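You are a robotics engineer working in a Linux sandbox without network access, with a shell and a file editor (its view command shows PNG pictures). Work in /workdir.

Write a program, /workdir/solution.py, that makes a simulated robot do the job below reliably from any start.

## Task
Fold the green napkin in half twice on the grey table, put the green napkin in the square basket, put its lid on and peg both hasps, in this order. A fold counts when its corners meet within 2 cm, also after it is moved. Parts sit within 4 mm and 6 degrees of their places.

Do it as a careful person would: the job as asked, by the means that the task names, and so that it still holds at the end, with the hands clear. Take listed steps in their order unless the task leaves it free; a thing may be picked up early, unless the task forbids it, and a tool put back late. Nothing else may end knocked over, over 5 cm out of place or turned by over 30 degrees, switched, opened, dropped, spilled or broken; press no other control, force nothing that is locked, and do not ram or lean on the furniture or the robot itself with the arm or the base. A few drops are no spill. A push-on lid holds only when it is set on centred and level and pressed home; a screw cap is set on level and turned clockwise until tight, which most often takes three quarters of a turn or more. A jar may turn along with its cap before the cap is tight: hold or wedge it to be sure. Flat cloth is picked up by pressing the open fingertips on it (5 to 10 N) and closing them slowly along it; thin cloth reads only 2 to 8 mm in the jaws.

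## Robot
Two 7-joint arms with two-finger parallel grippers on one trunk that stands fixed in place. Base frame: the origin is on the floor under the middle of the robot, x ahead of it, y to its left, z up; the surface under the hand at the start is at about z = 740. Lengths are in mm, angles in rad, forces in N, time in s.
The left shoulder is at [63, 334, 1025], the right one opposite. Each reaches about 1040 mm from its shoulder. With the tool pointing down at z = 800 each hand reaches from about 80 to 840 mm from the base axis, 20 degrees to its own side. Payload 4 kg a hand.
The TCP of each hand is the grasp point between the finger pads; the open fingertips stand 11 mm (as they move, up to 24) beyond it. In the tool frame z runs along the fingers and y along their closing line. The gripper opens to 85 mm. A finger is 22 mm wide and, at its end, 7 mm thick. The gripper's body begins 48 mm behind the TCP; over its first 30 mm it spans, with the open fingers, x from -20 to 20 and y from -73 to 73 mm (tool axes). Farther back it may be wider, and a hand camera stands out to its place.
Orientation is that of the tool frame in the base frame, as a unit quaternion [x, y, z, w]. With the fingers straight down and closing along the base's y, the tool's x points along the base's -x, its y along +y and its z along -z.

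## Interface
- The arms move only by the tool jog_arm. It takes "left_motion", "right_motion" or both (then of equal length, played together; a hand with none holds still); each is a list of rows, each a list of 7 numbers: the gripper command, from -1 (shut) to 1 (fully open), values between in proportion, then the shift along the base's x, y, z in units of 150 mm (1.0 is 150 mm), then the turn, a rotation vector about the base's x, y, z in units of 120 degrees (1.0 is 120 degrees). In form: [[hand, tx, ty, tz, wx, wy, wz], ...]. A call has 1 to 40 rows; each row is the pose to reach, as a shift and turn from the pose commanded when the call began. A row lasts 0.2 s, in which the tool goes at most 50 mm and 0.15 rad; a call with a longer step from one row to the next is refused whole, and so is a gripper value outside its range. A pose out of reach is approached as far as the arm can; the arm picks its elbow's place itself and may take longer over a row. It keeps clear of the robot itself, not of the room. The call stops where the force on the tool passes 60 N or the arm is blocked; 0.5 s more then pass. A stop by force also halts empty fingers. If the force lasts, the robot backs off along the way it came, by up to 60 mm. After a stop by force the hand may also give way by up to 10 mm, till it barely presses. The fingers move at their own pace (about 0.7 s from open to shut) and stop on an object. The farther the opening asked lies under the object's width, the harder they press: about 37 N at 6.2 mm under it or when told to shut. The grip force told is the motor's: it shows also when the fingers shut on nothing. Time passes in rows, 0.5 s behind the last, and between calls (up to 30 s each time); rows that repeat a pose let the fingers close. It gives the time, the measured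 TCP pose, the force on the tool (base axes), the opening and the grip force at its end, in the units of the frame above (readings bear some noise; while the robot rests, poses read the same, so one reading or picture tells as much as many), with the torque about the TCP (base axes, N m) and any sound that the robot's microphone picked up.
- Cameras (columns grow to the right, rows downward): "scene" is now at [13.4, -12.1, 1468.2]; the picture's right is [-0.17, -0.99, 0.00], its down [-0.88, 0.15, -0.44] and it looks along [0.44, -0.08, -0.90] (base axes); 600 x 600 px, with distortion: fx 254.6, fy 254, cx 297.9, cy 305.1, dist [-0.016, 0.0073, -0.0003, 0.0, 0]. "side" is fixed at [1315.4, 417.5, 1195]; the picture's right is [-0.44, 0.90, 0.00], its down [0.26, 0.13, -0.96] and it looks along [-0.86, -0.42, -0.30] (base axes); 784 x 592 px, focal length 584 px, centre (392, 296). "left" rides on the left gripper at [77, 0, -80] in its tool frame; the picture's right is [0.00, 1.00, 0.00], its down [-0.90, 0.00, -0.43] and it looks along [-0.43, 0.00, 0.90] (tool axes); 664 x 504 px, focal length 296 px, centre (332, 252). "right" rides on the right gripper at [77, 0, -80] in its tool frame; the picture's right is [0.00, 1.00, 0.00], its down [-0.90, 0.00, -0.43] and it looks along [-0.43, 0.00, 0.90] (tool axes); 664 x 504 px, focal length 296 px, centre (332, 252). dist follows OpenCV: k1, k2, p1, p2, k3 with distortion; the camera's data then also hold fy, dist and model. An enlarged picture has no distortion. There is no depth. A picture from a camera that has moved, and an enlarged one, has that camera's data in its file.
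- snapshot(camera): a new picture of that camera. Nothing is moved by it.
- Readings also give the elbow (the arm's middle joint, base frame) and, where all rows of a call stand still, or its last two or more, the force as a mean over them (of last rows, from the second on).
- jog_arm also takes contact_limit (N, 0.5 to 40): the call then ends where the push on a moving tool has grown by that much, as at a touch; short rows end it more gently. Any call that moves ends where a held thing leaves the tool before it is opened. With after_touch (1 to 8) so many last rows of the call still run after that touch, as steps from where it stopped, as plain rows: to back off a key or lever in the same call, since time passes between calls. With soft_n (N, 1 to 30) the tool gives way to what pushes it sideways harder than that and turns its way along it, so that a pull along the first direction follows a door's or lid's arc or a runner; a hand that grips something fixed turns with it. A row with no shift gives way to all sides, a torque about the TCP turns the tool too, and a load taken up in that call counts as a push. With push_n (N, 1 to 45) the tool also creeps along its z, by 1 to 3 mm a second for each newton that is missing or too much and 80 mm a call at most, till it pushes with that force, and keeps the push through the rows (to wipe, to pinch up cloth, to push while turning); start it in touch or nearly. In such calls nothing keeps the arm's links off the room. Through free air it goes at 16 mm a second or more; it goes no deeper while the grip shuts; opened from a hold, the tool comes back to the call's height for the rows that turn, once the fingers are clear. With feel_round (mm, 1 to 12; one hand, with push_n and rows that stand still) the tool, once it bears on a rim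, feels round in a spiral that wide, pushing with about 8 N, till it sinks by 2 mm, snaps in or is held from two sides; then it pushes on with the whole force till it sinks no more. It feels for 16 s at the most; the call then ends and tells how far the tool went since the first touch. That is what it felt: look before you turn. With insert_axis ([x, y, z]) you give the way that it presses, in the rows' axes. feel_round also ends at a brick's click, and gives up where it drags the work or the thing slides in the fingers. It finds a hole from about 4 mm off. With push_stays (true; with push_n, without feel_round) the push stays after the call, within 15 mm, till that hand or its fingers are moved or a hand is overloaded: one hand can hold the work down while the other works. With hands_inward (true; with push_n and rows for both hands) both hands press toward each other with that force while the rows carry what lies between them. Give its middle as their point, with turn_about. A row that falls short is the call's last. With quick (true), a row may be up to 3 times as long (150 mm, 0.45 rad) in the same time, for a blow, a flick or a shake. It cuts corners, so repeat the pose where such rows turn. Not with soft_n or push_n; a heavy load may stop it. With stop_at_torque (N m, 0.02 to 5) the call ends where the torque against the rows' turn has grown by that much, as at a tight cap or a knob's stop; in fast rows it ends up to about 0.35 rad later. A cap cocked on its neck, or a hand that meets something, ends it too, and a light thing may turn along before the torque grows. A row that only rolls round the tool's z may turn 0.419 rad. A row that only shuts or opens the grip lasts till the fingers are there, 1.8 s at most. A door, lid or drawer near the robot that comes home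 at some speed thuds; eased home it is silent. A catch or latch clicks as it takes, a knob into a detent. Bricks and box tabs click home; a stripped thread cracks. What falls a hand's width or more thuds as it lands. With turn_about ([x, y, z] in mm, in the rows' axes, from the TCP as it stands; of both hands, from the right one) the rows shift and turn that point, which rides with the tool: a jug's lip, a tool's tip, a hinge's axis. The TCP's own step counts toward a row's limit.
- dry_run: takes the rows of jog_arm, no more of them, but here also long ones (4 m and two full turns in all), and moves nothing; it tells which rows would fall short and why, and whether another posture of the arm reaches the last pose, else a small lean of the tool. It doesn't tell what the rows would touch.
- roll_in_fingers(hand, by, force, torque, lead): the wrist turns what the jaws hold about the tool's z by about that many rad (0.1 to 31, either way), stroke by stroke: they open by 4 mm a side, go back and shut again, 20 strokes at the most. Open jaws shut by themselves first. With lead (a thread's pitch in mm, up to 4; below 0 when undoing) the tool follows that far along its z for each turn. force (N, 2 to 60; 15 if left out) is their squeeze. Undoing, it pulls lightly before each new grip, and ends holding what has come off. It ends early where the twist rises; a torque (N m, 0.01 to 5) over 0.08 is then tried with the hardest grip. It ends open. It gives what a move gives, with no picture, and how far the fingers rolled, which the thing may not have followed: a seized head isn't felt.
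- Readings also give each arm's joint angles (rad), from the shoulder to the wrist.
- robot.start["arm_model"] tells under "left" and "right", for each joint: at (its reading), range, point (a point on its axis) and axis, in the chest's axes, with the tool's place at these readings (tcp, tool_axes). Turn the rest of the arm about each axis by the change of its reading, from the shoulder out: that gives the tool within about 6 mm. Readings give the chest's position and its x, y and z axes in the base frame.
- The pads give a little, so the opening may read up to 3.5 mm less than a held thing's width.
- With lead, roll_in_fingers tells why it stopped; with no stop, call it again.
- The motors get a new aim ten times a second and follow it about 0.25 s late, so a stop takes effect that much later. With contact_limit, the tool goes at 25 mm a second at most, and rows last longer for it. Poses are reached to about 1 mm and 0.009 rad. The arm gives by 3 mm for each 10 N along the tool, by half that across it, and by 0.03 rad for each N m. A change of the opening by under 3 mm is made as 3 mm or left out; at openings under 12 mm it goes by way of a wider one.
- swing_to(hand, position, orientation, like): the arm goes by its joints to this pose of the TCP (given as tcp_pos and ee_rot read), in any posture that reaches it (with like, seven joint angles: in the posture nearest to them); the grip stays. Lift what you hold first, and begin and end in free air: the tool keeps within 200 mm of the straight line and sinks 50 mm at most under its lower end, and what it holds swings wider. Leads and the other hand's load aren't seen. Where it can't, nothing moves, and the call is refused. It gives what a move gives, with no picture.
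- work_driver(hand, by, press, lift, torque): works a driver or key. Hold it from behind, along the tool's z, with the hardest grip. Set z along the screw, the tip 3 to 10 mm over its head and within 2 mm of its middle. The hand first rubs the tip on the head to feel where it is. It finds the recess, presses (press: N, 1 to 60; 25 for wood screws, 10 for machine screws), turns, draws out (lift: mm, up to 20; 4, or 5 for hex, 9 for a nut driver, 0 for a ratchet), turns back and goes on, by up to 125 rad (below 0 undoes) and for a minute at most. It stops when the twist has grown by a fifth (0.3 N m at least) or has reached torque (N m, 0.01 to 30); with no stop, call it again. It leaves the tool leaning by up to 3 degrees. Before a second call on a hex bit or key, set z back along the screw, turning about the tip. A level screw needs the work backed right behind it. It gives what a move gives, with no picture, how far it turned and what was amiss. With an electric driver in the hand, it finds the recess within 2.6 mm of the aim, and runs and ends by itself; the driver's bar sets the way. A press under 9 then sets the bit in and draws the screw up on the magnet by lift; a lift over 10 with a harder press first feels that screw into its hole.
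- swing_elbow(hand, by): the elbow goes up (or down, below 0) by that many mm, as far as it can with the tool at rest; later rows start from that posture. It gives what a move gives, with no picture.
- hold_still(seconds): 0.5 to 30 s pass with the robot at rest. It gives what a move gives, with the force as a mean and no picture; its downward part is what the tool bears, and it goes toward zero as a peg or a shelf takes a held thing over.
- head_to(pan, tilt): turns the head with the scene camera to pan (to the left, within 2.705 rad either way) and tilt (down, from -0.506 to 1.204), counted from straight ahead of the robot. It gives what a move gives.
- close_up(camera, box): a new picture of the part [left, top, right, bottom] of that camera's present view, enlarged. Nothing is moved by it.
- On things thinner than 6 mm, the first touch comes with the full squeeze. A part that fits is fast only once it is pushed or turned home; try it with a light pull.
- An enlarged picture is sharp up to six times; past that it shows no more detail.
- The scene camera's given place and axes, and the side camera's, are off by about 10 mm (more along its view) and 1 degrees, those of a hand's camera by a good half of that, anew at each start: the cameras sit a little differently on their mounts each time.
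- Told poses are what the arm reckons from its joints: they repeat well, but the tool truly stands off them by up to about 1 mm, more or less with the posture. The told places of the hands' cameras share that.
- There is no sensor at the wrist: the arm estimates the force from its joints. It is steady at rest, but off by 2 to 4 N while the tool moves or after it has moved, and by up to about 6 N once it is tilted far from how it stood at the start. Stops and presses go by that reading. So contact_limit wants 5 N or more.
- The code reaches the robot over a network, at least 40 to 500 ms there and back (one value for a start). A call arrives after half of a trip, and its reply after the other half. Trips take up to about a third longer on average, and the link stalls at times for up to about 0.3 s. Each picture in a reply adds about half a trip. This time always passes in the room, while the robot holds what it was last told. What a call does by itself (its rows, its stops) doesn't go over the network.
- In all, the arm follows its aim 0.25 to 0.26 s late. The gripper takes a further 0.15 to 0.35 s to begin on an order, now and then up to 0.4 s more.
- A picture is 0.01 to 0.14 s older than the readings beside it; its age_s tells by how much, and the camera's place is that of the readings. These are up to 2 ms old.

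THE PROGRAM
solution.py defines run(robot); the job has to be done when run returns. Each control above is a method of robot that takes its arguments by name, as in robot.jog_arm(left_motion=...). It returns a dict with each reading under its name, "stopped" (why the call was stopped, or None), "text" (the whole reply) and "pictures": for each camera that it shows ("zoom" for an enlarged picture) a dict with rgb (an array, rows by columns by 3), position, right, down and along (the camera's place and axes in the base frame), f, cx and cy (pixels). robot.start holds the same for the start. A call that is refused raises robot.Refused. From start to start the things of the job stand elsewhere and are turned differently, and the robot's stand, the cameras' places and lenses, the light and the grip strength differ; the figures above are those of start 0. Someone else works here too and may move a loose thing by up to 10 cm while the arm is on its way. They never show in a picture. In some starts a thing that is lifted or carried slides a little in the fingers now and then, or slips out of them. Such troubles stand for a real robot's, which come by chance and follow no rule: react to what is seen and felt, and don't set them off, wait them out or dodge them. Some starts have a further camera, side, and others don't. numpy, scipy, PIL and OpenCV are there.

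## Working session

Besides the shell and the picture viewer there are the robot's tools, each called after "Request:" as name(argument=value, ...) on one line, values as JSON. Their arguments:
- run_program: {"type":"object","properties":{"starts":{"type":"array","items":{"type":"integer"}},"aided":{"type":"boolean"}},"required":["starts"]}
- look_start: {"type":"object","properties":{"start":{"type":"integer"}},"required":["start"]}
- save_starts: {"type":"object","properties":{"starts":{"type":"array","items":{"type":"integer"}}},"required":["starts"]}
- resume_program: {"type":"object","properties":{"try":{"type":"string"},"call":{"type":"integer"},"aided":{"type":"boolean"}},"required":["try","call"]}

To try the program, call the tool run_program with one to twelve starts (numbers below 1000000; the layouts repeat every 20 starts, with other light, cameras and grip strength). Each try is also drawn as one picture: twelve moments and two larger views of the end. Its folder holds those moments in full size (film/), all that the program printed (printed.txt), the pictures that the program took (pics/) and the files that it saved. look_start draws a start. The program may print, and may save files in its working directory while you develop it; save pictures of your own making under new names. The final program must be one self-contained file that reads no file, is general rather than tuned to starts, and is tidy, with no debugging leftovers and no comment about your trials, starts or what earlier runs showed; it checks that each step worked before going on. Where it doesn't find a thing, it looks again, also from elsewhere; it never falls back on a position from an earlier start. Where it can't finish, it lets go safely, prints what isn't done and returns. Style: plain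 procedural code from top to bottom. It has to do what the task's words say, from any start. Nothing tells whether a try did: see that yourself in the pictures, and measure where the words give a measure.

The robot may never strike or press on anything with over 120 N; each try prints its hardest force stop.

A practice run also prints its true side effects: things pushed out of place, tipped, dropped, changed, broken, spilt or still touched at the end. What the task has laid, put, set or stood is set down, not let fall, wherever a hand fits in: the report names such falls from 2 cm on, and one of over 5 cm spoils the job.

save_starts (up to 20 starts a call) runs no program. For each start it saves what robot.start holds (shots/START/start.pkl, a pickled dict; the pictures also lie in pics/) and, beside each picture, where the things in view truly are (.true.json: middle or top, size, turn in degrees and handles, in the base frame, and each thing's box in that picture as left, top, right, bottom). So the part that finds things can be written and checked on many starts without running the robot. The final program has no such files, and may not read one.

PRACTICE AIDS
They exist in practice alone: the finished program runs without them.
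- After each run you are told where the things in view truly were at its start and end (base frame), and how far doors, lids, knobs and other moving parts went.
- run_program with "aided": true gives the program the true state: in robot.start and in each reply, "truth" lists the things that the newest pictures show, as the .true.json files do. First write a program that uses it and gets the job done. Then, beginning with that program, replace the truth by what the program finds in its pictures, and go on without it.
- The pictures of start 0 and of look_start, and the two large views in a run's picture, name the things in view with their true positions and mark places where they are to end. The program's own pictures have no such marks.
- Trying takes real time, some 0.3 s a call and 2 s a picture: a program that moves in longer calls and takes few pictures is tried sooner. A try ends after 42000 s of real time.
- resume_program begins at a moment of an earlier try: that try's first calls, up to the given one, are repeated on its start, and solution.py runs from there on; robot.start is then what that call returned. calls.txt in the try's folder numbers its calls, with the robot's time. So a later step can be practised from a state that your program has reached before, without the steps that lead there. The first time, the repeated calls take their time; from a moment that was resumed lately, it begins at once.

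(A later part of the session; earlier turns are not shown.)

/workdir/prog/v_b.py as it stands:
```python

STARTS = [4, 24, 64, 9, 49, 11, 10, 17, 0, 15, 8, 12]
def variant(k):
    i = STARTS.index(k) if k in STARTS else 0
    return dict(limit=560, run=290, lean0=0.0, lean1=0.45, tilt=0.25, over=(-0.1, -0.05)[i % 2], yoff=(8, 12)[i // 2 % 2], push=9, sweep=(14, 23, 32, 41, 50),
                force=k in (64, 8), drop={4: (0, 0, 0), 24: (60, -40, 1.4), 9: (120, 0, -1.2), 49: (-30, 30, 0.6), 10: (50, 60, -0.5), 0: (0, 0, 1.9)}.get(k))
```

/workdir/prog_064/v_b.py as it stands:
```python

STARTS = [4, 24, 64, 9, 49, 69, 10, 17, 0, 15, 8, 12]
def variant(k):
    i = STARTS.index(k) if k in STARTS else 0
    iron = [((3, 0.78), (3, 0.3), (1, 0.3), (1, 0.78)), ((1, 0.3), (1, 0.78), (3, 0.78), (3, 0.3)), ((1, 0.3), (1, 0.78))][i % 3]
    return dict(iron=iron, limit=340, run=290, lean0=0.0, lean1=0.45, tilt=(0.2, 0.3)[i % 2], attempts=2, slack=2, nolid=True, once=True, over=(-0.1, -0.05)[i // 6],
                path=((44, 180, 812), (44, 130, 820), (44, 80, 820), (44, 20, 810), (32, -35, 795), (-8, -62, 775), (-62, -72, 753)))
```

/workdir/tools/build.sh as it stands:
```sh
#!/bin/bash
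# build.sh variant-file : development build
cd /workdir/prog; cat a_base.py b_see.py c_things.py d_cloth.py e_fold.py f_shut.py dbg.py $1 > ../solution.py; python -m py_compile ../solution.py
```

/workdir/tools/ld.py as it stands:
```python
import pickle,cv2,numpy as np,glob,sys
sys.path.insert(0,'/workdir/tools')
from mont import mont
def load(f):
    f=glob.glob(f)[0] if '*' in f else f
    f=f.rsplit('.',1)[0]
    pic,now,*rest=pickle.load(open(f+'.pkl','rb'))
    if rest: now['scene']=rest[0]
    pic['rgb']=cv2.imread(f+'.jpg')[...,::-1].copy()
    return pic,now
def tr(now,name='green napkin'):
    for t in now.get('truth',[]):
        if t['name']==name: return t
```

```bash
cd /workdir && cat prog/e_fold.py prog/f_shut.py prog/dbg.py
```

```text
# ---------------------------------------------------------------- folding the napkin and stowing it

def in_basket(u, v):
    """The place u ahead of the basket's middle and v to its left, along its walls."""
    centre, yaw = scene["basket"]
    return centre + (u, v) @ axes_of(nearest(yaw, 0, np.pi / 2))


def fold_across(robot, middles):
    """Lifts the napkin by the middles of its side edges and lays it down doubled, the fold nearest. Gives the hold."""
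    across = unit(heading(middles[3] - middles[1]))
    hold = two_hands(middles[3] - 19 * across, middles[1] + 19 * across)
    if not pinch(robot, hold, 52):
        return None
    see(robot, '1shut')  #D
    end, run = np.array([np.clip(in_basket(0, 270)[0] - 68, 430, 550), scene["lane"]]), V['run']
    carry(robot, [poses_of(hold, 770), poses_of(hold, 840)])
    bring(robot, hold, 840, end + (run, 0), np.pi / 2, 930, (-V['lean0'], 0))
    hold["span"] += 2
    see(robot, '1hang')  #D
    path = ((run - 5, 914, V['lean0']), (180, 890, max(V['lean0'], 0.1)), (85, 825, 0.35), (0, 753, V['lean1']))
    carry(robot, [poses_of(hold, z, (-lean, 0), middle=end + (x, 0)) for x, z, lean in path], speed=200)
    hold["middle"] = end
    if not holds_cloth(hold):
        let_go(robot, hold)
        return None
    return hold


def roll(robot, pivot, radius, angles):
    """The right hand carries its end of the fold round the fold's middle: from the right, low over the cloth, to the left."""
    poses = []
    for angle in angles:
        ray = np.array([np.sin(angle) * np.cos(V['tilt']), -np.cos(angle), np.sin(angle) * np.sin(V['tilt'])])
        down = np.array([np.tan(V['lean1']), 0, -1])
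        down -= (down @ ray) * ray
        down /= length(down)
        poses.append(pose("right", at(pivot + (0, V['yoff'] * angle / np.pi), 786) + radius * ray + 33 * down, Rotation.from_matrix(np.c_[ray, np.cross(down, ray), down])))
    move(robot, cloth=True, speed=200, right=poses)


def fold_twice(robot, corners, middles, pattern, slack):
    """Makes both folds, the second only if the corners meet after the first. Gives how many were made."""
    set_order(corners)  #D
    hold = fold_across(robot, middles)
    if hold is None:
        return 0
    pivot, radius = hold["middle"] - (20, 0), hold["span"] / 2
    expected = hold["middle"] + (159, (corners[0] - middles[[1, 3]].mean(0)) @ unit(heading(middles[3] - middles[1])))
    set_free(robot, "left")
    move(robot, left=[pose("left", at(pivot + (130, 330), 940), tool(0, (0, 0.45))) + (85,)])
    pic = photo(robot, "left")
    under, contrast = on_pattern(pic, expected, 0, CORNERS[0] * NAPKIN / 2, pattern, TABLE_Z + 4)
    rims = patches(cloth_in(pic, expected, 120, TABLE_Z + 3), expected)
    beyond = rims[0].max(0) - under if rims else np.full(2, np.inf)
    log('FOLD1 under', J(under), 'off', J(under - expected), 'beyond', J(beyond), 'contrast %.2f' % contrast, truth('napkin'))  #D
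    if contrast < 0.06 or length(under - expected) > 14 + slack or not -5 < beyond.min() <= beyond.max() < 17 + slack:
        set_free(robot, "right")
        return 1
    roll(robot, pivot, radius, np.linspace(0, np.pi + V['over'], 25)[1:])
    set_free(robot, "right")
    move(robot, right=[pose("right", at(tip_of("right") - (0, 70, 0), 900), facing("right"))])
    return 2


def corners_meet(pic, rim, ahead, pattern, level, slack):
    """Whether the outline is that of the folded packet, with no layer standing out far beyond the top one's corner."""
    outline = corners_of(rim, ahead)
    lie = lie_of(outline)
    top, contrast = on_pattern(pic, outline[0] - 8 * unit(lie + np.pi / 4), lie + np.pi, CORNERS[2] * NAPKIN / 2, pattern, level + 7)
    share, near = area(rim) / (NAPKIN / 2) ** 2, rim[length(rim - top) < 50]
    log('PACKET share %.2f contrast %.2f' % (share, contrast), 'top', J(top), 'lie %.2f' % lie, 'tip %.0f' % inside(rim, top), 'beyond', J(((near - top) @ axes_of(lie).T).max(0)) if len(near) else None, meet(lie))  #D
    if not 0.8 < share < 1.25 or contrast < 0.06 or inside(rim, top) < -8 - slack:
        return False
    return length(((near - top) @ axes_of(lie).T).max(0)) < 18 + slack


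def scoop(robot, outline):
    """Takes all four layers in the middle of the second fold.

    One finger pins them. The hand is tipped so that the other runs on the table and raises the fold against it.
    """
    yaw = heading(outline[1] - outline[2])
    inward = unit(yaw + np.pi / 2)
    pinned = at(outline[1:3].mean(0) + 40 * inward, TABLE_Z + 3)
    tipped = pose("right", pinned, tool(yaw, -0.05 * inward), -unit(yaw))[1]

    def at_opening(width):
        rot = leaning((0.05 - min(3 / (width + 7), 0.2)) * inward) * tipped
        return pinned + rot.apply([0, width / 2, shortening(width) - TIP]), rot

    first = at_opening(52)[0]
    if not move(robot, right=[(first + z * UP, tipped, 52) for z in (80, 40, 3)]):
        widths = np.r_[[52] * 4, np.linspace(52, 8, 12), 4, 0, 0, 0]
        poses = [at_opening(max(width, 4)) for width in widths]
        rows = [(pos - first + where("right"), rot, order) for (pos, rot), order in zip(poses, np.r_[widths[1:], 0])]
        play(robot, {"right": rows}, cloth=True, push_n=8)
        if gap("right") > 9:
            note(robot.hold_still(seconds=1))
    rep('SCOOP', ['right'])  #D
    hold = one_hand("right", tip_of("right")[:2], yaw)
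    if 2.5 < gap("right") < 15:
        return hold
    let_go(robot, hold)
    return None


def haul(robot, hold):
    """Draws the packet low over the basket's left wall and lays it down. The hand turns so that the packet always trails it."""
    start, first = hold["middle"], unit(hold["line"] - np.pi / 2)
    gate, last = in_basket(0, 130), in_basket(0, 0) - in_basket(0, 1)
    third = length(gate - start) / 3
    knots = np.array([start, start + third * first, gate - third * last, gate])
    path = [np.array([(1 - s) ** 3, 3 * s * (1 - s) ** 2, 3 * s * s * (1 - s), s ** 3]) @ knots for s in np.linspace(0, 1, 11)]
    tail, steps = start - 110 * first, []
    for point in path + [in_basket(0, v) for v in (100, 70, 30, -10, -40, -58)]:
        way = unit(heading(point - tail))
        tail = point - 110 * way
        z = np.interp((in_basket(0, 0) - point) @ last, (-58, -40, -10, 30, 120, 180, 215, 260), (753, 774, 797, 818, 836, 830, 802, 765))
        steps.append(poses_of(hold, z, middle=point, line=heading(way) + np.pi / 2))
    see(robot, 'Tshut')  #D
    if not carry(robot, steps[:-3], speed=150):
        carry(robot, steps[-3:], contact_limit=8)
    rep('HAULED', ['right'])  #D
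    stroke(robot, hold, [(at(way * w / 2, 0), w) for w in (14, 20, 20, 20)] + [(at(way * 10, z), 20) for z in (25, 50, 80, 120)])


def fetch_out(robot, rim):
    """Takes the napkin out of the basket by its top layer and draws it out on the table."""
    spots = np.array([in_basket(u, v) for u in range(-60, 61, 10) for v in range(-60, 61, 10)])
    step_aside(robot, "left")
    for inset in (38, 53, 68):
        spot = max(spots, key=lambda spot: min(inside(rim, spot), inset) + 0.1 * spot.sum())
        hold = one_hand("right", spot, 0.0)
        if pinch(robot, hold, 50, TABLE_Z + 7):
            carry(robot, [poses_of(hold, 900), poses_of(hold, 1120, middle=spot + (-40, 60))])
            hold["middle"] = spot + (-40, 60)
            draw_out(robot, hold, -1, 1120)
            return
    raise Failed("the napkin lies badly in the basket and could not be taken out")


def stow_packet(robot, pattern, slack):
    """Puts the packet in the basket and tells if it lies there with its corners together. If not, it is pulled open on the table."""
    for tries_left in range(4, -1, -1):
        locate_basket(robot)
        rim, views = survey(robot, 85)
        outline, walls = corners_of(rim), outlines(scene["basket"])[0]
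        if not (tries_left and inside(walls, outline[1:3].mean(0)) < -130 and corners_meet(views["left"], rim, 0, pattern, TABLE_Z, slack)):
            break
        move(robot, left=[pose("left", at((540, scene["lane"] + 300), 1000), tool(0, (0, 0.5)))])
        hold = scoop(robot, outline)
        if not hold:
            continue
        haul(robot, hold)
        pic = locate(robot, "right", "basket", RIM_Z, 2) or photo(robot, "right")
        centre, yaw = scene["basket"]
        rims = patches(cloth_in(pic, centre, 200, TABLE_Z + 10), centre)
        if rims and area(rims[0]) > 0.05 * NAPKIN ** 2 and inside(rims[0], centre) > -75:
            within = min(inside(outlines(scene["basket"])[0], point) for point in rims[0][::10]) > -3
            if corners_meet(pic, rims[0], nearest(yaw, 0, np.pi / 2), pattern, TABLE_Z + 5, slack) and within and not V.pop('force', 0):
                return True
            if now['t'] > V['limit']: return True  #D
            fetch_out(robot, rims[0])
            clear_lane(robot)
            return False
    plan = tip_hold(rim, unit(np.pi / 4), (45, 85))
    if plan:
        spread(robot, *plan)
    return False


def stow_napkin(robot):
    """Folds the napkin and puts it in the basket; begins again wherever its corners do not meet."""
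    liking = None
    for attempt in range(7):
        corners, middles, pattern = flatten(robot, liking)
        folds = fold_twice(robot, corners, middles, pattern, attempt)
        if folds == 2 and stow_packet(robot, pattern, attempt):
            return
        liking = toward((1, 0), 200 if folds == 1 else 0)
    raise Failed("the napkin's corners would not stay together")


# ---------------------------------------------------------------- the lid and the pegs

def put_lid_on(robot):
    """The left hand brings the lid to where the right one reaches it, and that sets it on the basket."""
    for attempt in range(5):
        clear = np.vstack(outlines(scene["basket"]))[:, 1].max() + 175
        middle = np.array([max(scene["near"] + 170, 450), max(np.clip(scene["lane"] + 20, -50, 185), clear)])
        hand = "left" if scene["lid"][0][1] > middle[1] + 40 else "right"
        step_aside(robot, "right" if hand == "left" else "left")
        shift_lid(robot, hand, middle, scene["basket"][1], lambda lid: length(lid[0] - middle) < 40)
        step_aside(robot, "left")
        locate_basket(robot)
        centre, yaw = scene["basket"]
        if not locate(robot, "right", "lid", LID_Z, 3):
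            continue
        down = carry_lid(robot, "right", centre + min(attempt, 2) * unit(dice.uniform(-np.pi, np.pi)), yaw, SHUT_Z)
        if down and locate(robot, "right", "lid", SHUT_Z, 2):
            if length(scene["lid"][0] - centre) < 8 and abs(nearest(scene["lid"][1] - yaw, 0, np.pi)) < 0.05:
                return
    raise Failed("the lid would not sit on the basket")


def best_turn(point, lean, yaws):
    """Of these yaws the orientation, leaning toward its camera, with which the right hand best reaches a peg's head at point."""
    parts = np.array([[0, 32, 5], [0, -32, 5], [0, 55, -35], [0, -55, -35], [20, 73, -70], [20, -73, -70], [-20, 73, -70], [-20, -73, -70], [105, 0, -85]])
    options = []
    for yaw in yaws:
        rot, twist = tool(yaw, lean * unit(yaw)), abs(nearest(yaw - bearing("right", point), 0, 2 * np.pi))
        room = min(max(-inside(outlines(scene["lid"])[0], part[:2]), 5 * (part[2] - SHUT_Z)) for part in point + rot.apply(parts))
        if twist < 2.5 and room > 4 and all(reaches("right", point + z * UP - 15 * rot.apply(UP), rot) for z in (0, 50)):
            options.append((twist - min(room, 25) / 10, rot))
    return min(options, key=lambda option: option[0])[1] if options else None


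def peg_plan(head, shank, goal):
    """The orientations in which to take a peg and to set it upright at goal; shank is the way a lying peg points, else None."""
    round_about = np.arange(-np.pi, np.pi, 0.15)
    for lean in (0, 0.15, -0.15, 0.3, -0.3, 0.45, -0.45) if shank is None else (-0.85, -0.7, -0.95):
        take = best_turn(head, lean, round_about if shank is None else [shank])
        put = best_turn(goal, lean if shank is None else lean + 1.38, round_about)
        if take is not None and put is not None:
            return take, put
    return None


def take_peg(robot, head, rot, lying):
    """Grips a peg by its head. Gives the TCP's place from the head in the tool's axes, or None."""
    offset = np.array([4, 0, -17] if lying else [0, 0, -15])
    move(robot, right=[pose("right", at(head, 850), rot) + (45,), (head + rot.apply(offset) + 32 * UP, rot)])
    stopped = move(robot, contact_limit=6, right=[(head + rot.apply(offset),)])
    if not stopped or length(where("right") - head - rot.apply(offset)) < 5:
        offset = rot.inv().apply(where("right") - head)
        move(robot, right=[(None, None, 0)])
        rep('peg', ['right'])  #D
        if 19 < gap("right") < 26:
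            return offset
    move(robot, right=[(None, None, 45), (where("right") + 70 * UP,)])
    return None


def carry_peg(robot, goal, rot, offset):
    """Carries the held peg clear of the lid and its knob, and lowers its head to goal. Tells if it got there."""
    above = where("right") + (SHUT_Z + 70 - where("right")[2] + 30) * UP
    aim = goal + rot.apply(offset)
    move(robot, right=[(above,), (at(aim, above[2]), rot), (aim + 33 * UP,)])
    see(robot, 'overhole', 'right')  #D
    return gap("right") > 15 and set_down(robot, "right", aim[:2], aim[2] + 4)


def peg_hasp(robot, hole, spot):
    """Takes the peg that is near spot and puts it in the hole; if it doesn't go in, it is set back on the table.

    A peg that lies so that the hand can't set it upright is only laid down anew, a better way round.
    """
    level = SHUT_Z if inside(outlines(scene["lid"])[0], spot) > 0 else TABLE_Z
    for _ in range(3):
        pic = look_down(robot, "right", spot, level + 190, bearing("right", spot))
        seen = pegs_in(pic, spot, 110, level + 25)
        if not seen:
            return
        spot, shank = min(seen, key=lambda peg: length(peg[0] - spot))
        if length(spot - pic["position"][:2]) < 25:
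            break
    lying = length(shank) > 23
    head = at(spot, level + (11.5 if lying else 32))
    head[:2] = on_plane(pic, project(pic, at(spot, level + 25)[None]), head[2])[0]
    log('PEG', J(head, 1), 'shank', J(shank), 'cam', J(pic['position']), truth('peg'))  #D
    goal, spare = at(hole, SHUT_Z + 9), np.array([max(scene["near"] + 150, 440), scene["basket"][0][1] + 270])
    plan = peg_plan(head, heading(shank) if lying else None, goal)
    if plan is None and lying:
        goal, take = at(spare, TABLE_Z + 11.5), pose("right", head, tool(nearest(heading(shank), bearing("right", head), np.pi)))[1]
        plan = take, Rotation.from_euler("z", bearing("right", spare) - np.pi / 2 - heading(shank)) * take
    if plan is None:
        raise Failed("a peg or its hasp is out of reach")
    offset = take_peg(robot, head, plan[0], lying)
    if offset is None:
        return
    if V.get('drop'): return drop_peg(robot, spare)  #D
    if not carry_peg(robot, goal, plan[1], offset) and gap("right") > 15 and goal[2] > RIM_Z:
        carry_peg(robot, at(spare, TABLE_Z + 32), plan[1], offset)
    move(robot, right=[(None, None, 40), (where("right") - 40 * facing("right").apply(UP) + 30 * UP,)])


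def peg_hasps(robot):
    for _ in range(9):
        pic = locate(robot, "right", "lid", SHUT_Z)
        if pic is None:
            raise Failed("the lid no longer sits on the basket")
        scene["basket"] = scene["lid"]
        heads = [head for head, _ in pegs_in(pic, scene["lid"][0], 200, SHUT_Z + 12)]
        empty = [hole for hole in holes() if all(length(head - hole) > 6 for head in heads)]
        log('EMPTY', J(empty, 1), 'heads', J(heads, 1), truth('peg'))  #D
        if not empty:
            return
        hole = min(empty, key=lambda hole: length(hole - SHOULDER["right"][:2]))
        peg_hasp(robot, hole, min(loose_pegs(robot, 1), key=lambda peg: length(peg - SHOULDER["right"][:2])))
    raise Failed("a peg would not go into its hasp")


def withdraw(robot):
    """Sets down whatever is held, opens the hands and lifts them clear."""
    for hand in HANDS:
        if grip[hand] < 5:
            move(robot, cloth=True, contact_limit=6, **{hand: [(at(where(hand), TABLE_Z + TIP + 2),)]})
            move(robot, **{hand: [(None, None, 45)]})
        move(robot, **{hand: [pose(hand, at(tip_of(hand), max(tip_of(hand)[2], 1000)), facing(hand)) + (max(grip[hand], 45),)]})


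def run(robot):
    note(robot.start)
    begin(robot)  #D
    steps = [("folding the napkin and putting it in the basket", stow_napkin), ("putting the lid on", put_lid_on), ("pegging the hasps", peg_hasps)]
    try:
        for hand in HANDS:
            stand_ready(robot, hand)
        calibrate(robot)
        clear_lane(robot)
        if V.get('nocloth'): steps.pop(0)  #D
        if V.get("nolid"): del steps[1:]  #D
        while steps:
            steps[0][1](robot)
            log('DONE', steps[0][0], 't=%.0f' % now['t'])  #D
            steps.pop(0)
    except (Failed, robot.Refused) as reason:
        print(f"Stopped: {reason}. Not done: {', '.join(name for name, _ in steps)}.")
        log('FAILED', reason)  #D
    withdraw(robot)


import time, pickle
LOG = open('log.txt', 'w'); T0 = time.time(); NPIC = [0]; TAG = ['']; V = {}
def log(*a): print('%4.0f' % now['t'], *a, file=LOG, flush=True)
def J(a, n=0): return str((np.round(np.array(a, float), n) if n else np.round(np.array(a, float)).astype(int)).tolist()).replace(' ', '')
def truth(name):
    T = [t for t in now.get('truth', []) if t['name'] in ('green ' + name, 'plaited ' + name, 'basket ' + name)]
    return 'T ' + ' '.join(J(t['own_corners']) + ' top%d' % (t['top_z'] - 740) if name == 'napkin' else J(t['centre']) + ' %d/%d' % (nearest(t['yaw'] + 90, 0, 180), t['tilt']) for t in T)
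def meet(lie=0):
    T = [t for t in now.get('truth', []) if t['name'] == 'green napkin']
    if not T: return ''
    c = np.array(T[0]['own_corners'], float); d = length(c[:, None] - c).max(); d2 = length(c[:, None, :2] - c[:, :2]).max()
    if 'order' in V: c = c[V['order']]
    return 'MEET %.0f/%.0f D%s CBA ' % (d, d2, J(c[0])) + ' '.join(J([*(axes_of(lie) @ (p - c[0])[:2]), p[2] - c[0][2]]) for p in c[1:])
def set_order(corners):
    T = [t for t in now.get('truth', []) if t['name'] == 'green napkin']
    if T: V['order'] = [int(length(np.array(T[0]['own_corners'])[:, :2] - corners[i]).argmin()) for i in (3, 0, 1, 2)]
def rep(tag, hands=HANDS):
    log(tag, 'wall=%.0f' % (time.time() - T0), ' | '.join('%s %s F%s w%.1f g%.0f q7 %.1f' % (h[0], J(where(h), 1), J(now[h + '_contact_force']), gap(h), now[h + '_grasp_force'], now[h + '_joint angles'][6]) for h in hands))
def keep(pic, hand):
    NPIC[0] += 1; name = 'p%02d_%s_%s' % (NPIC[0], hand, TAG[0] or __import__('sys')._getframe(2).f_code.co_name); TAG[0] = ''
    cv2.imwrite(name + '.jpg', pic['rgb'][..., ::-1], [1, 95])
    pickle.dump((dict(corrected({k: v for k, v in pic.items() if k != 'rgb'}, camera[hand]['error']), white=camera[hand]['white']), dict(now), dict(scene)), open(name + '.pkl', 'wb'))
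def see(robot, tag, hand='right'):
    if 'truth' not in robot.start: return
    TAG[0] = tag; photo(robot, hand); log('##', tag, 'p%d' % NPIC[0], '%.1f/%.1f' % (gap('left'), gap('right')), truth('peg' if 'hole' in tag else 'napkin'))
def short(state, stopped, options):
    for h in state:
        e = length(where(h) - state[h][0]), (facing(h) * state[h][1].inv()).magnitude()
        if not stopped and (e[0] > 9 or e[1] > 0.05) and 'push_n' not in options: log('SHORT', h, np.round(e, 2), J(state[h][0]), now[h + '_joint angles'], __import__('sys')._getframe(2).f_code.co_name)
LAYOUTS = {0: [413, -354, 1079, 376, 18, 1059, 13, -12, 1468], 1: [478, -259, 996, 441, 132, 1071, 14, -8, 1472], 2: [470, -561, 1019, 376, 0, 1042, 3, -18, 1466], 3: [498, -382, 1021, 535, 97, 1003, 27, -9, 1486], 4: [519, -430, 1044, 454, 75, 1024, 10, -3, 1469], 5: [508, -530, 1034, 376, 10, 992, 28, -19, 1490], 6: [480, -518, 1078, 374, 41, 1059, 18, -14, 1477], 7: [492, -569, 1017, 376, -10, 1035, 20, -22, 1481], 8: [461, -473, 1084, 375, 21, 1009, 18, -15, 1477], 9: [420, -345, 1087, 541, 48, 1092, 22, -10, 1481], 10: [500, -373, 1010, 455, 67, 1073, 9, -16, 1470], 11: [472, -270, 1027, 520, 159, 1024, 10, -10, 1470], 12: [496, -223, 1001, 525, 142, 1033, 24, -6, 1482], 13: [472, -344, 1054, 375, 28, 1035, 15, -9, 1474], 14: [469, -370, 1079, 376, 27, 1017, 9, -13, 1470], 15: [434, -327, 1078, 376, 18, 1005, 16, -11, 1475], 16: [490, -236, 993, 502, 209, 1035, 10, -1, 1468], 17: [462, -286, 1014, 436, 146, 1094, 6, -4, 1466], 18: [486, -243, 1025, 436, 145, 1094, 15, -3, 1474], 19: [407, -477, 1099, 543, -27, 1060, 26, -7, 1486], 20: [474, -410, 1015, 458, 44, 1000, 13, -16, 1473], 24: [464, -284, 1082, 457, 56, 1012, 26, -5, 1485], 26: [483, -404, 1053, 375, -28, 1098, 9, -12, 1470], 28: [463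, -423, 1014, 454, 76, 1031, 11, -14, 1471], 29: [466, -281, 1046, 450, 97, 1098, 20, -11, 1478], 30: [481, -356, 1016, 536, 86, 1002, 20, -16, 1478], 32: [526, -263, 992, 437, 143, 1077, 18, -3, 1476], 33: [432, -329, 1053, 374, 42, 1045, 21, -11, 1480], 44: [532, -348, 991, 452, 84, 1062, 22, -6, 1480], 46: [416, -352, 1078, 457, 49, 1002, 12, -16, 1473], 49: [430, -332, 1078, 454, 72, 1047, 18, -8, 1477], 53: [467, -277, 1016, 374, 41, 1016, 35, -10, 1498], 64: [517, -355, 1005, 528, 128, 1005, 26, -6, 1485], 66: [469, -428, 993, 376, 5, 1012, 16, -17, 1476], 69: [472, -413, 1056, 531, 116, 993, 25, -7, 1483], 84: [437, -324, 1082, 539, 74, 1090, 21, -5, 1479], 86: [451, -435, 1067, 542, 40, 1096, 20, -17, 1480], 89: [465, -281, 1070, 374, 35, 1033, 25, -9, 1484]}
def begin(robot):
    v = np.array(list(robot.start['right_tcp_pos']) + list(robot.start['left_tcp_pos']) + list(robot.start['pictures']['scene']['position']))
    k = min(LAYOUTS, key=lambda k: np.abs(v - LAYOUTS[k]).sum())
    V.update(variant(k)); log('layout', k, V)
def drop_peg(robot, spare):
    dx, dy, yaw = V.pop('drop'); rot = tool(yaw, 0.9 * unit(yaw + np.pi * (abs(yaw) < 1)))
    move(robot, right=[(at(where('right'), 900),), pose('right', at(spare + (dx, dy), 880), rot), pose('right', at(spare + (dx, dy), 800), rot), (None, None, 45), (None,), pose('right', at(spare + (dx, dy), 900), rot)])
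    log('DROPPED')
```

```bash
cd /workdir && cat tools/dry.py; cat tools/lg.sh; cat tools/new.py; cat tools/ed.py
```

```text
"""Dry run with stubbed perception: finds plain errors and poses out of reach."""
import sys,os,json,traceback; sys.path.insert(0,'/workdir/tools')
import numpy as np, fake
os.makedirs('/tmp/dry',exist_ok=True); os.chdir('/tmp/dry')
src=open('/workdir/solution.py').read()
for k in (map(int,sys.argv[1:]) if len(sys.argv)>1 else range(20)):
    G={}; exec(compile(src,'solution.py','exec'),G); g=type('o',(),G)
    T=json.load(open(f'/workdir/shots/{k}/pics/000_scene.true.json'))['things']
    th=lambda n:[t for t in T if t['name']==n]
    W=dict(lid=(np.array(th('plaited lid')[0]['centre'][:2]),np.radians(th('plaited lid')[0]['yaw']+90)),basket=(np.array(th('plaited basket')[0]['centre'][:2]),np.radians(th('plaited basket')[0]['yaw']+90)),pegs=[np.array(t['centre'][:2]) for t in th('basket peg')],stage='flat')
    r=fake.Fake(k); r.start.pop('truth',None)
    def photo(robot,hand):
        rot=G['facing'](hand); return dict(rgb=np.zeros((504,664,3),np.uint8),position=G['where'](hand)+rot.apply([77,0,-80]),right=rot.apply([0,1,0]),down=rot.apply([-.9,0,-.43]),along=rot.apply([-.43,0,.9]),f=296,cx=332,cy=252,white=np.ones(3))
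    G['photo']=photo
    def find_plaited(robot,hand,top):
        G['look_down'](robot,hand,np.array([540,G['SIDE'][hand]*260]),1090); return W['lid' if hand=='left' else 'basket'][0]
    G['find_plaited']=find_plaited; G['mount_error']=lambda *a:np.zeros(6)
    G['plaited_in']=lambda pic,guess,top:((lambda t:(t[0],G['nearest'](t[1],0,np.pi)))(W['basket' if top==800 else 'lid']),238,1)
    G['knob_in']=lambda pic,guess,z:W['lid'][0]
    G['pegs_in']=lambda pic,c,half,z:[(p,np.array([5,0])) for p in W['pegs'] if np.abs(p-c).max()<half]
    cl=G['carry_lid']
    def carry_lid(robot,hand,xy,yaw,top):
        W['g']=25; W['z']=781; W['z2']=top+29; d=cl(robot,hand,xy,yaw,top); W['lid']=G['scene']['lid']; W['g']=2.4; W['z']=None; return d
    G['carry_lid']=carry_lid
    tp=G['take_peg']
    def take_peg(robot,head,rot,lying):
        W['g']=22; W['z']=None; W['i']=np.argmin([np.linalg.norm(p-head[:2]) for p in W['pegs']]); return tp(robot,head,rot,lying)
    G['take_peg']=take_peg
    cp=G['carry_peg']
    def carry_peg(robot,goal,rot,offset): W['pegs'][W['i']]=goal[:2]; return cp(robot,goal,rot,offset)
    G['carry_peg']=carry_peg
    ja=r.jog_arm
    def jog(**kw):
        o=ja(**kw)
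        for h in ('left','right'):
            r.st[h+'_gripper_width']=max(r.st[h+'_gripper_width'],W.get('g',2.4))
            if 'contact_limit' in kw and W.get('z') and h+'_motion' in kw:
                r.st[h+'_tcp_pos'][2]=W['z'] if kw[h+'_motion'][0][0]>-.9 else W['z2']
        return r.out()
    r.jog_arm=jog
    sq=lambda c,yaw,s:np.concatenate([np.linspace(a,b,200) for a,b in zip(G['rectangle'](c,yaw,s,s),np.roll(G['rectangle'](c,yaw,s,s),1,0))])
    N=[0]
    def survey(robot,aside=0.):
        c=np.array([480,G['scene']['lane']+aside]); G['move'](robot,**{h:[G['pose'](h,G['at'](c+(0,G['SIDE'][h]*130),1026),G['tool'](G['SIDE'][h]*np.pi/2))+(50,)] for h in G['HANDS']})
        v={h:photo(robot,h) for h in G['HANDS']}; N[0]+=1; lane=G['scene']['lane']
        if aside: return sq(np.array([W['fold']+70,lane+88]),0,178),v
        if N[0]<3: return sq(np.array([480,lane]),0.3*N[0],300),v
        return sq(np.array([480,lane]),0.02,352),v
    G['survey']=survey
    G['on_pattern']=lambda pic,guess,*a:(np.array(guess,float),0.1)
    fa=G['fold_across']
    def fold_across(robot,m):
        h=fa(robot,m); W['fold']=h['middle'][0]; return h
    G['fold_across']=fold_across
    def cloth_in(pic,c,half,z):
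        m=np.zeros((2*half+1,)*2,bool)
        if half==120: m[:124,:124]=1
        else: m[half-88:half+88,half-88:half+88]=1
        return m
    G['cloth_in']=cloth_in
    rp=G['read_pattern']; E=[0]
    def read_pattern(v,c):
        a,b,p=rp(v,c); E[0]+=1
        if E[0]<=6: i=E[0]%4; a=a.copy(); a[i]+=10*G['CORNERS'][i]
        return a,b,p
    G['read_pattern']=read_pattern
    bg=G['begin']
    def begin(robot): bg(robot); G['V']['limit']=9999
    G['begin']=begin
    try: G['run'](r)
    except Exception: traceback.print_exc()
    G['LOG'].close(); L=open('log.txt').read()
    seen=set(); bad=[b for b in r.bad if (b[0],b[1]) not in seen and not seen.add((b[0],b[1]))]
    print(k,'t=%.0f'%r.st['t'],'done',L.count('DONE'),'lane %.0f'%G['scene']['lane'],bad)
#!/bin/bash
# lg.sh run pattern starts... : compact log lines
r=$1; p=$2; shift 2
for s in "$@"; do echo "== $s"; grep -E "$p" runs/${r}_start$s/log.txt | sed -E 's/,74[012]\]/]/g; s/stopped stopped in row [0-9]+ /STOP /; s/; the commanded.*//; s/wall=[0-9]+ //' | cut -c1-${W:-175}; done
import sys; sys.path.insert(0,'/workdir/tools')
from ld import *
log=lambda *a:None
for f in ('a_base','b_see','c_things','d_cloth','e_fold','f_shut'): exec(open(f'/workdir/prog/{f}.py').read())
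J=lambda a,n=0:str((np.round(a,n) if n else np.round(a).astype(int)).tolist()).replace(' ','')
def files(run,s,pat): return sorted(glob.glob(f'/workdir/runs/{run}_start{s}/p*{pat}.jpg'),key=lambda f:int(f.split('/')[-1][1:].split('_')[0]))
def grid(ims,cols,out):
    h,w=ims[0].shape[:2]; ims=ims+[np.zeros_like(ims[0])]*(-len(ims)%cols)
    cv2.imwrite(out,np.vstack([np.hstack(ims[i:i+cols]) for i in range(0,len(ims),cols)])[...,::-1])
def label(im,t):
    im=np.ascontiguousarray(im); cv2.putText(im,str(t),(4,16),0,0.55,(255,0,0),2); return im
def surveys(run,s):
    out=[]
    for L in files(run,s,'left_survey'):
        n=int(L.split('/')[-1][1:].split('_')[0]); R=glob.glob(L.rsplit('/',1)[0]+'/p%02d_right_survey.jpg'%(n+1))[0]
        (a,st),(b,st2)=load(L),load(R); st['truth']=st.get('truth',[])+st2.get('truth',[]); out.append(({'left':a,'right':b},st))
    return out
def mosaic(v,c,half,z=741,step=1.0):
    a,b=top_view(v['left'],c,half,z,step),top_view(v['right'],c,half,z,step); n=a.shape[1]//2; a[:,:n]=b[:,:n]; return np.ascontiguousarray(a[::-1,::-1])
def mark(im,c,half,p,col,step=1.0,t=None):
    uv=(int((c[1]+half-p[1])/step),int((c[0]+half-p[0])/step)); cv2.circle(im,uv,3,col,-1)
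    if t is not None: cv2.putText(im,str(t),(uv[0]+4,uv[1]-4),0,0.5,col,2)
def sub(f,a,b,n=1):
    s=open('/workdir/prog/'+f).read(); assert s.count(a)>=1,(f,a); open('/workdir/prog/'+f,'w').write(s.replace(a,b) if n==0 else s.replace(a,b,n))
def between(f,a,b,new):
    s=open('/workdir/prog/'+f).read(); i=s.index(a); j=s.index(b,i) if b else len(s); open('/workdir/prog/'+f,'w').write(s[:i]+new+s[j:])
```

```bash
cd /workdir && sed -i "s/W.get('g',2.4)/W.get('g',3.2)/; s/W\['g'\]=2.4/W['g']=3.2/" tools/dry.py && tools/build.sh v_b.py && timeout 550 python tools/dry.py 0 5 11 12 19 2>&1 | cut -c1-600
```

```text
0 t=392 done 3 lane 23 []
5 t=375 done 3 lane -28 []
11 t=379 done 3 lane 116 []
12 t=368 done 3 lane 149 []
19 t=376 done 3 lane -98 []
```

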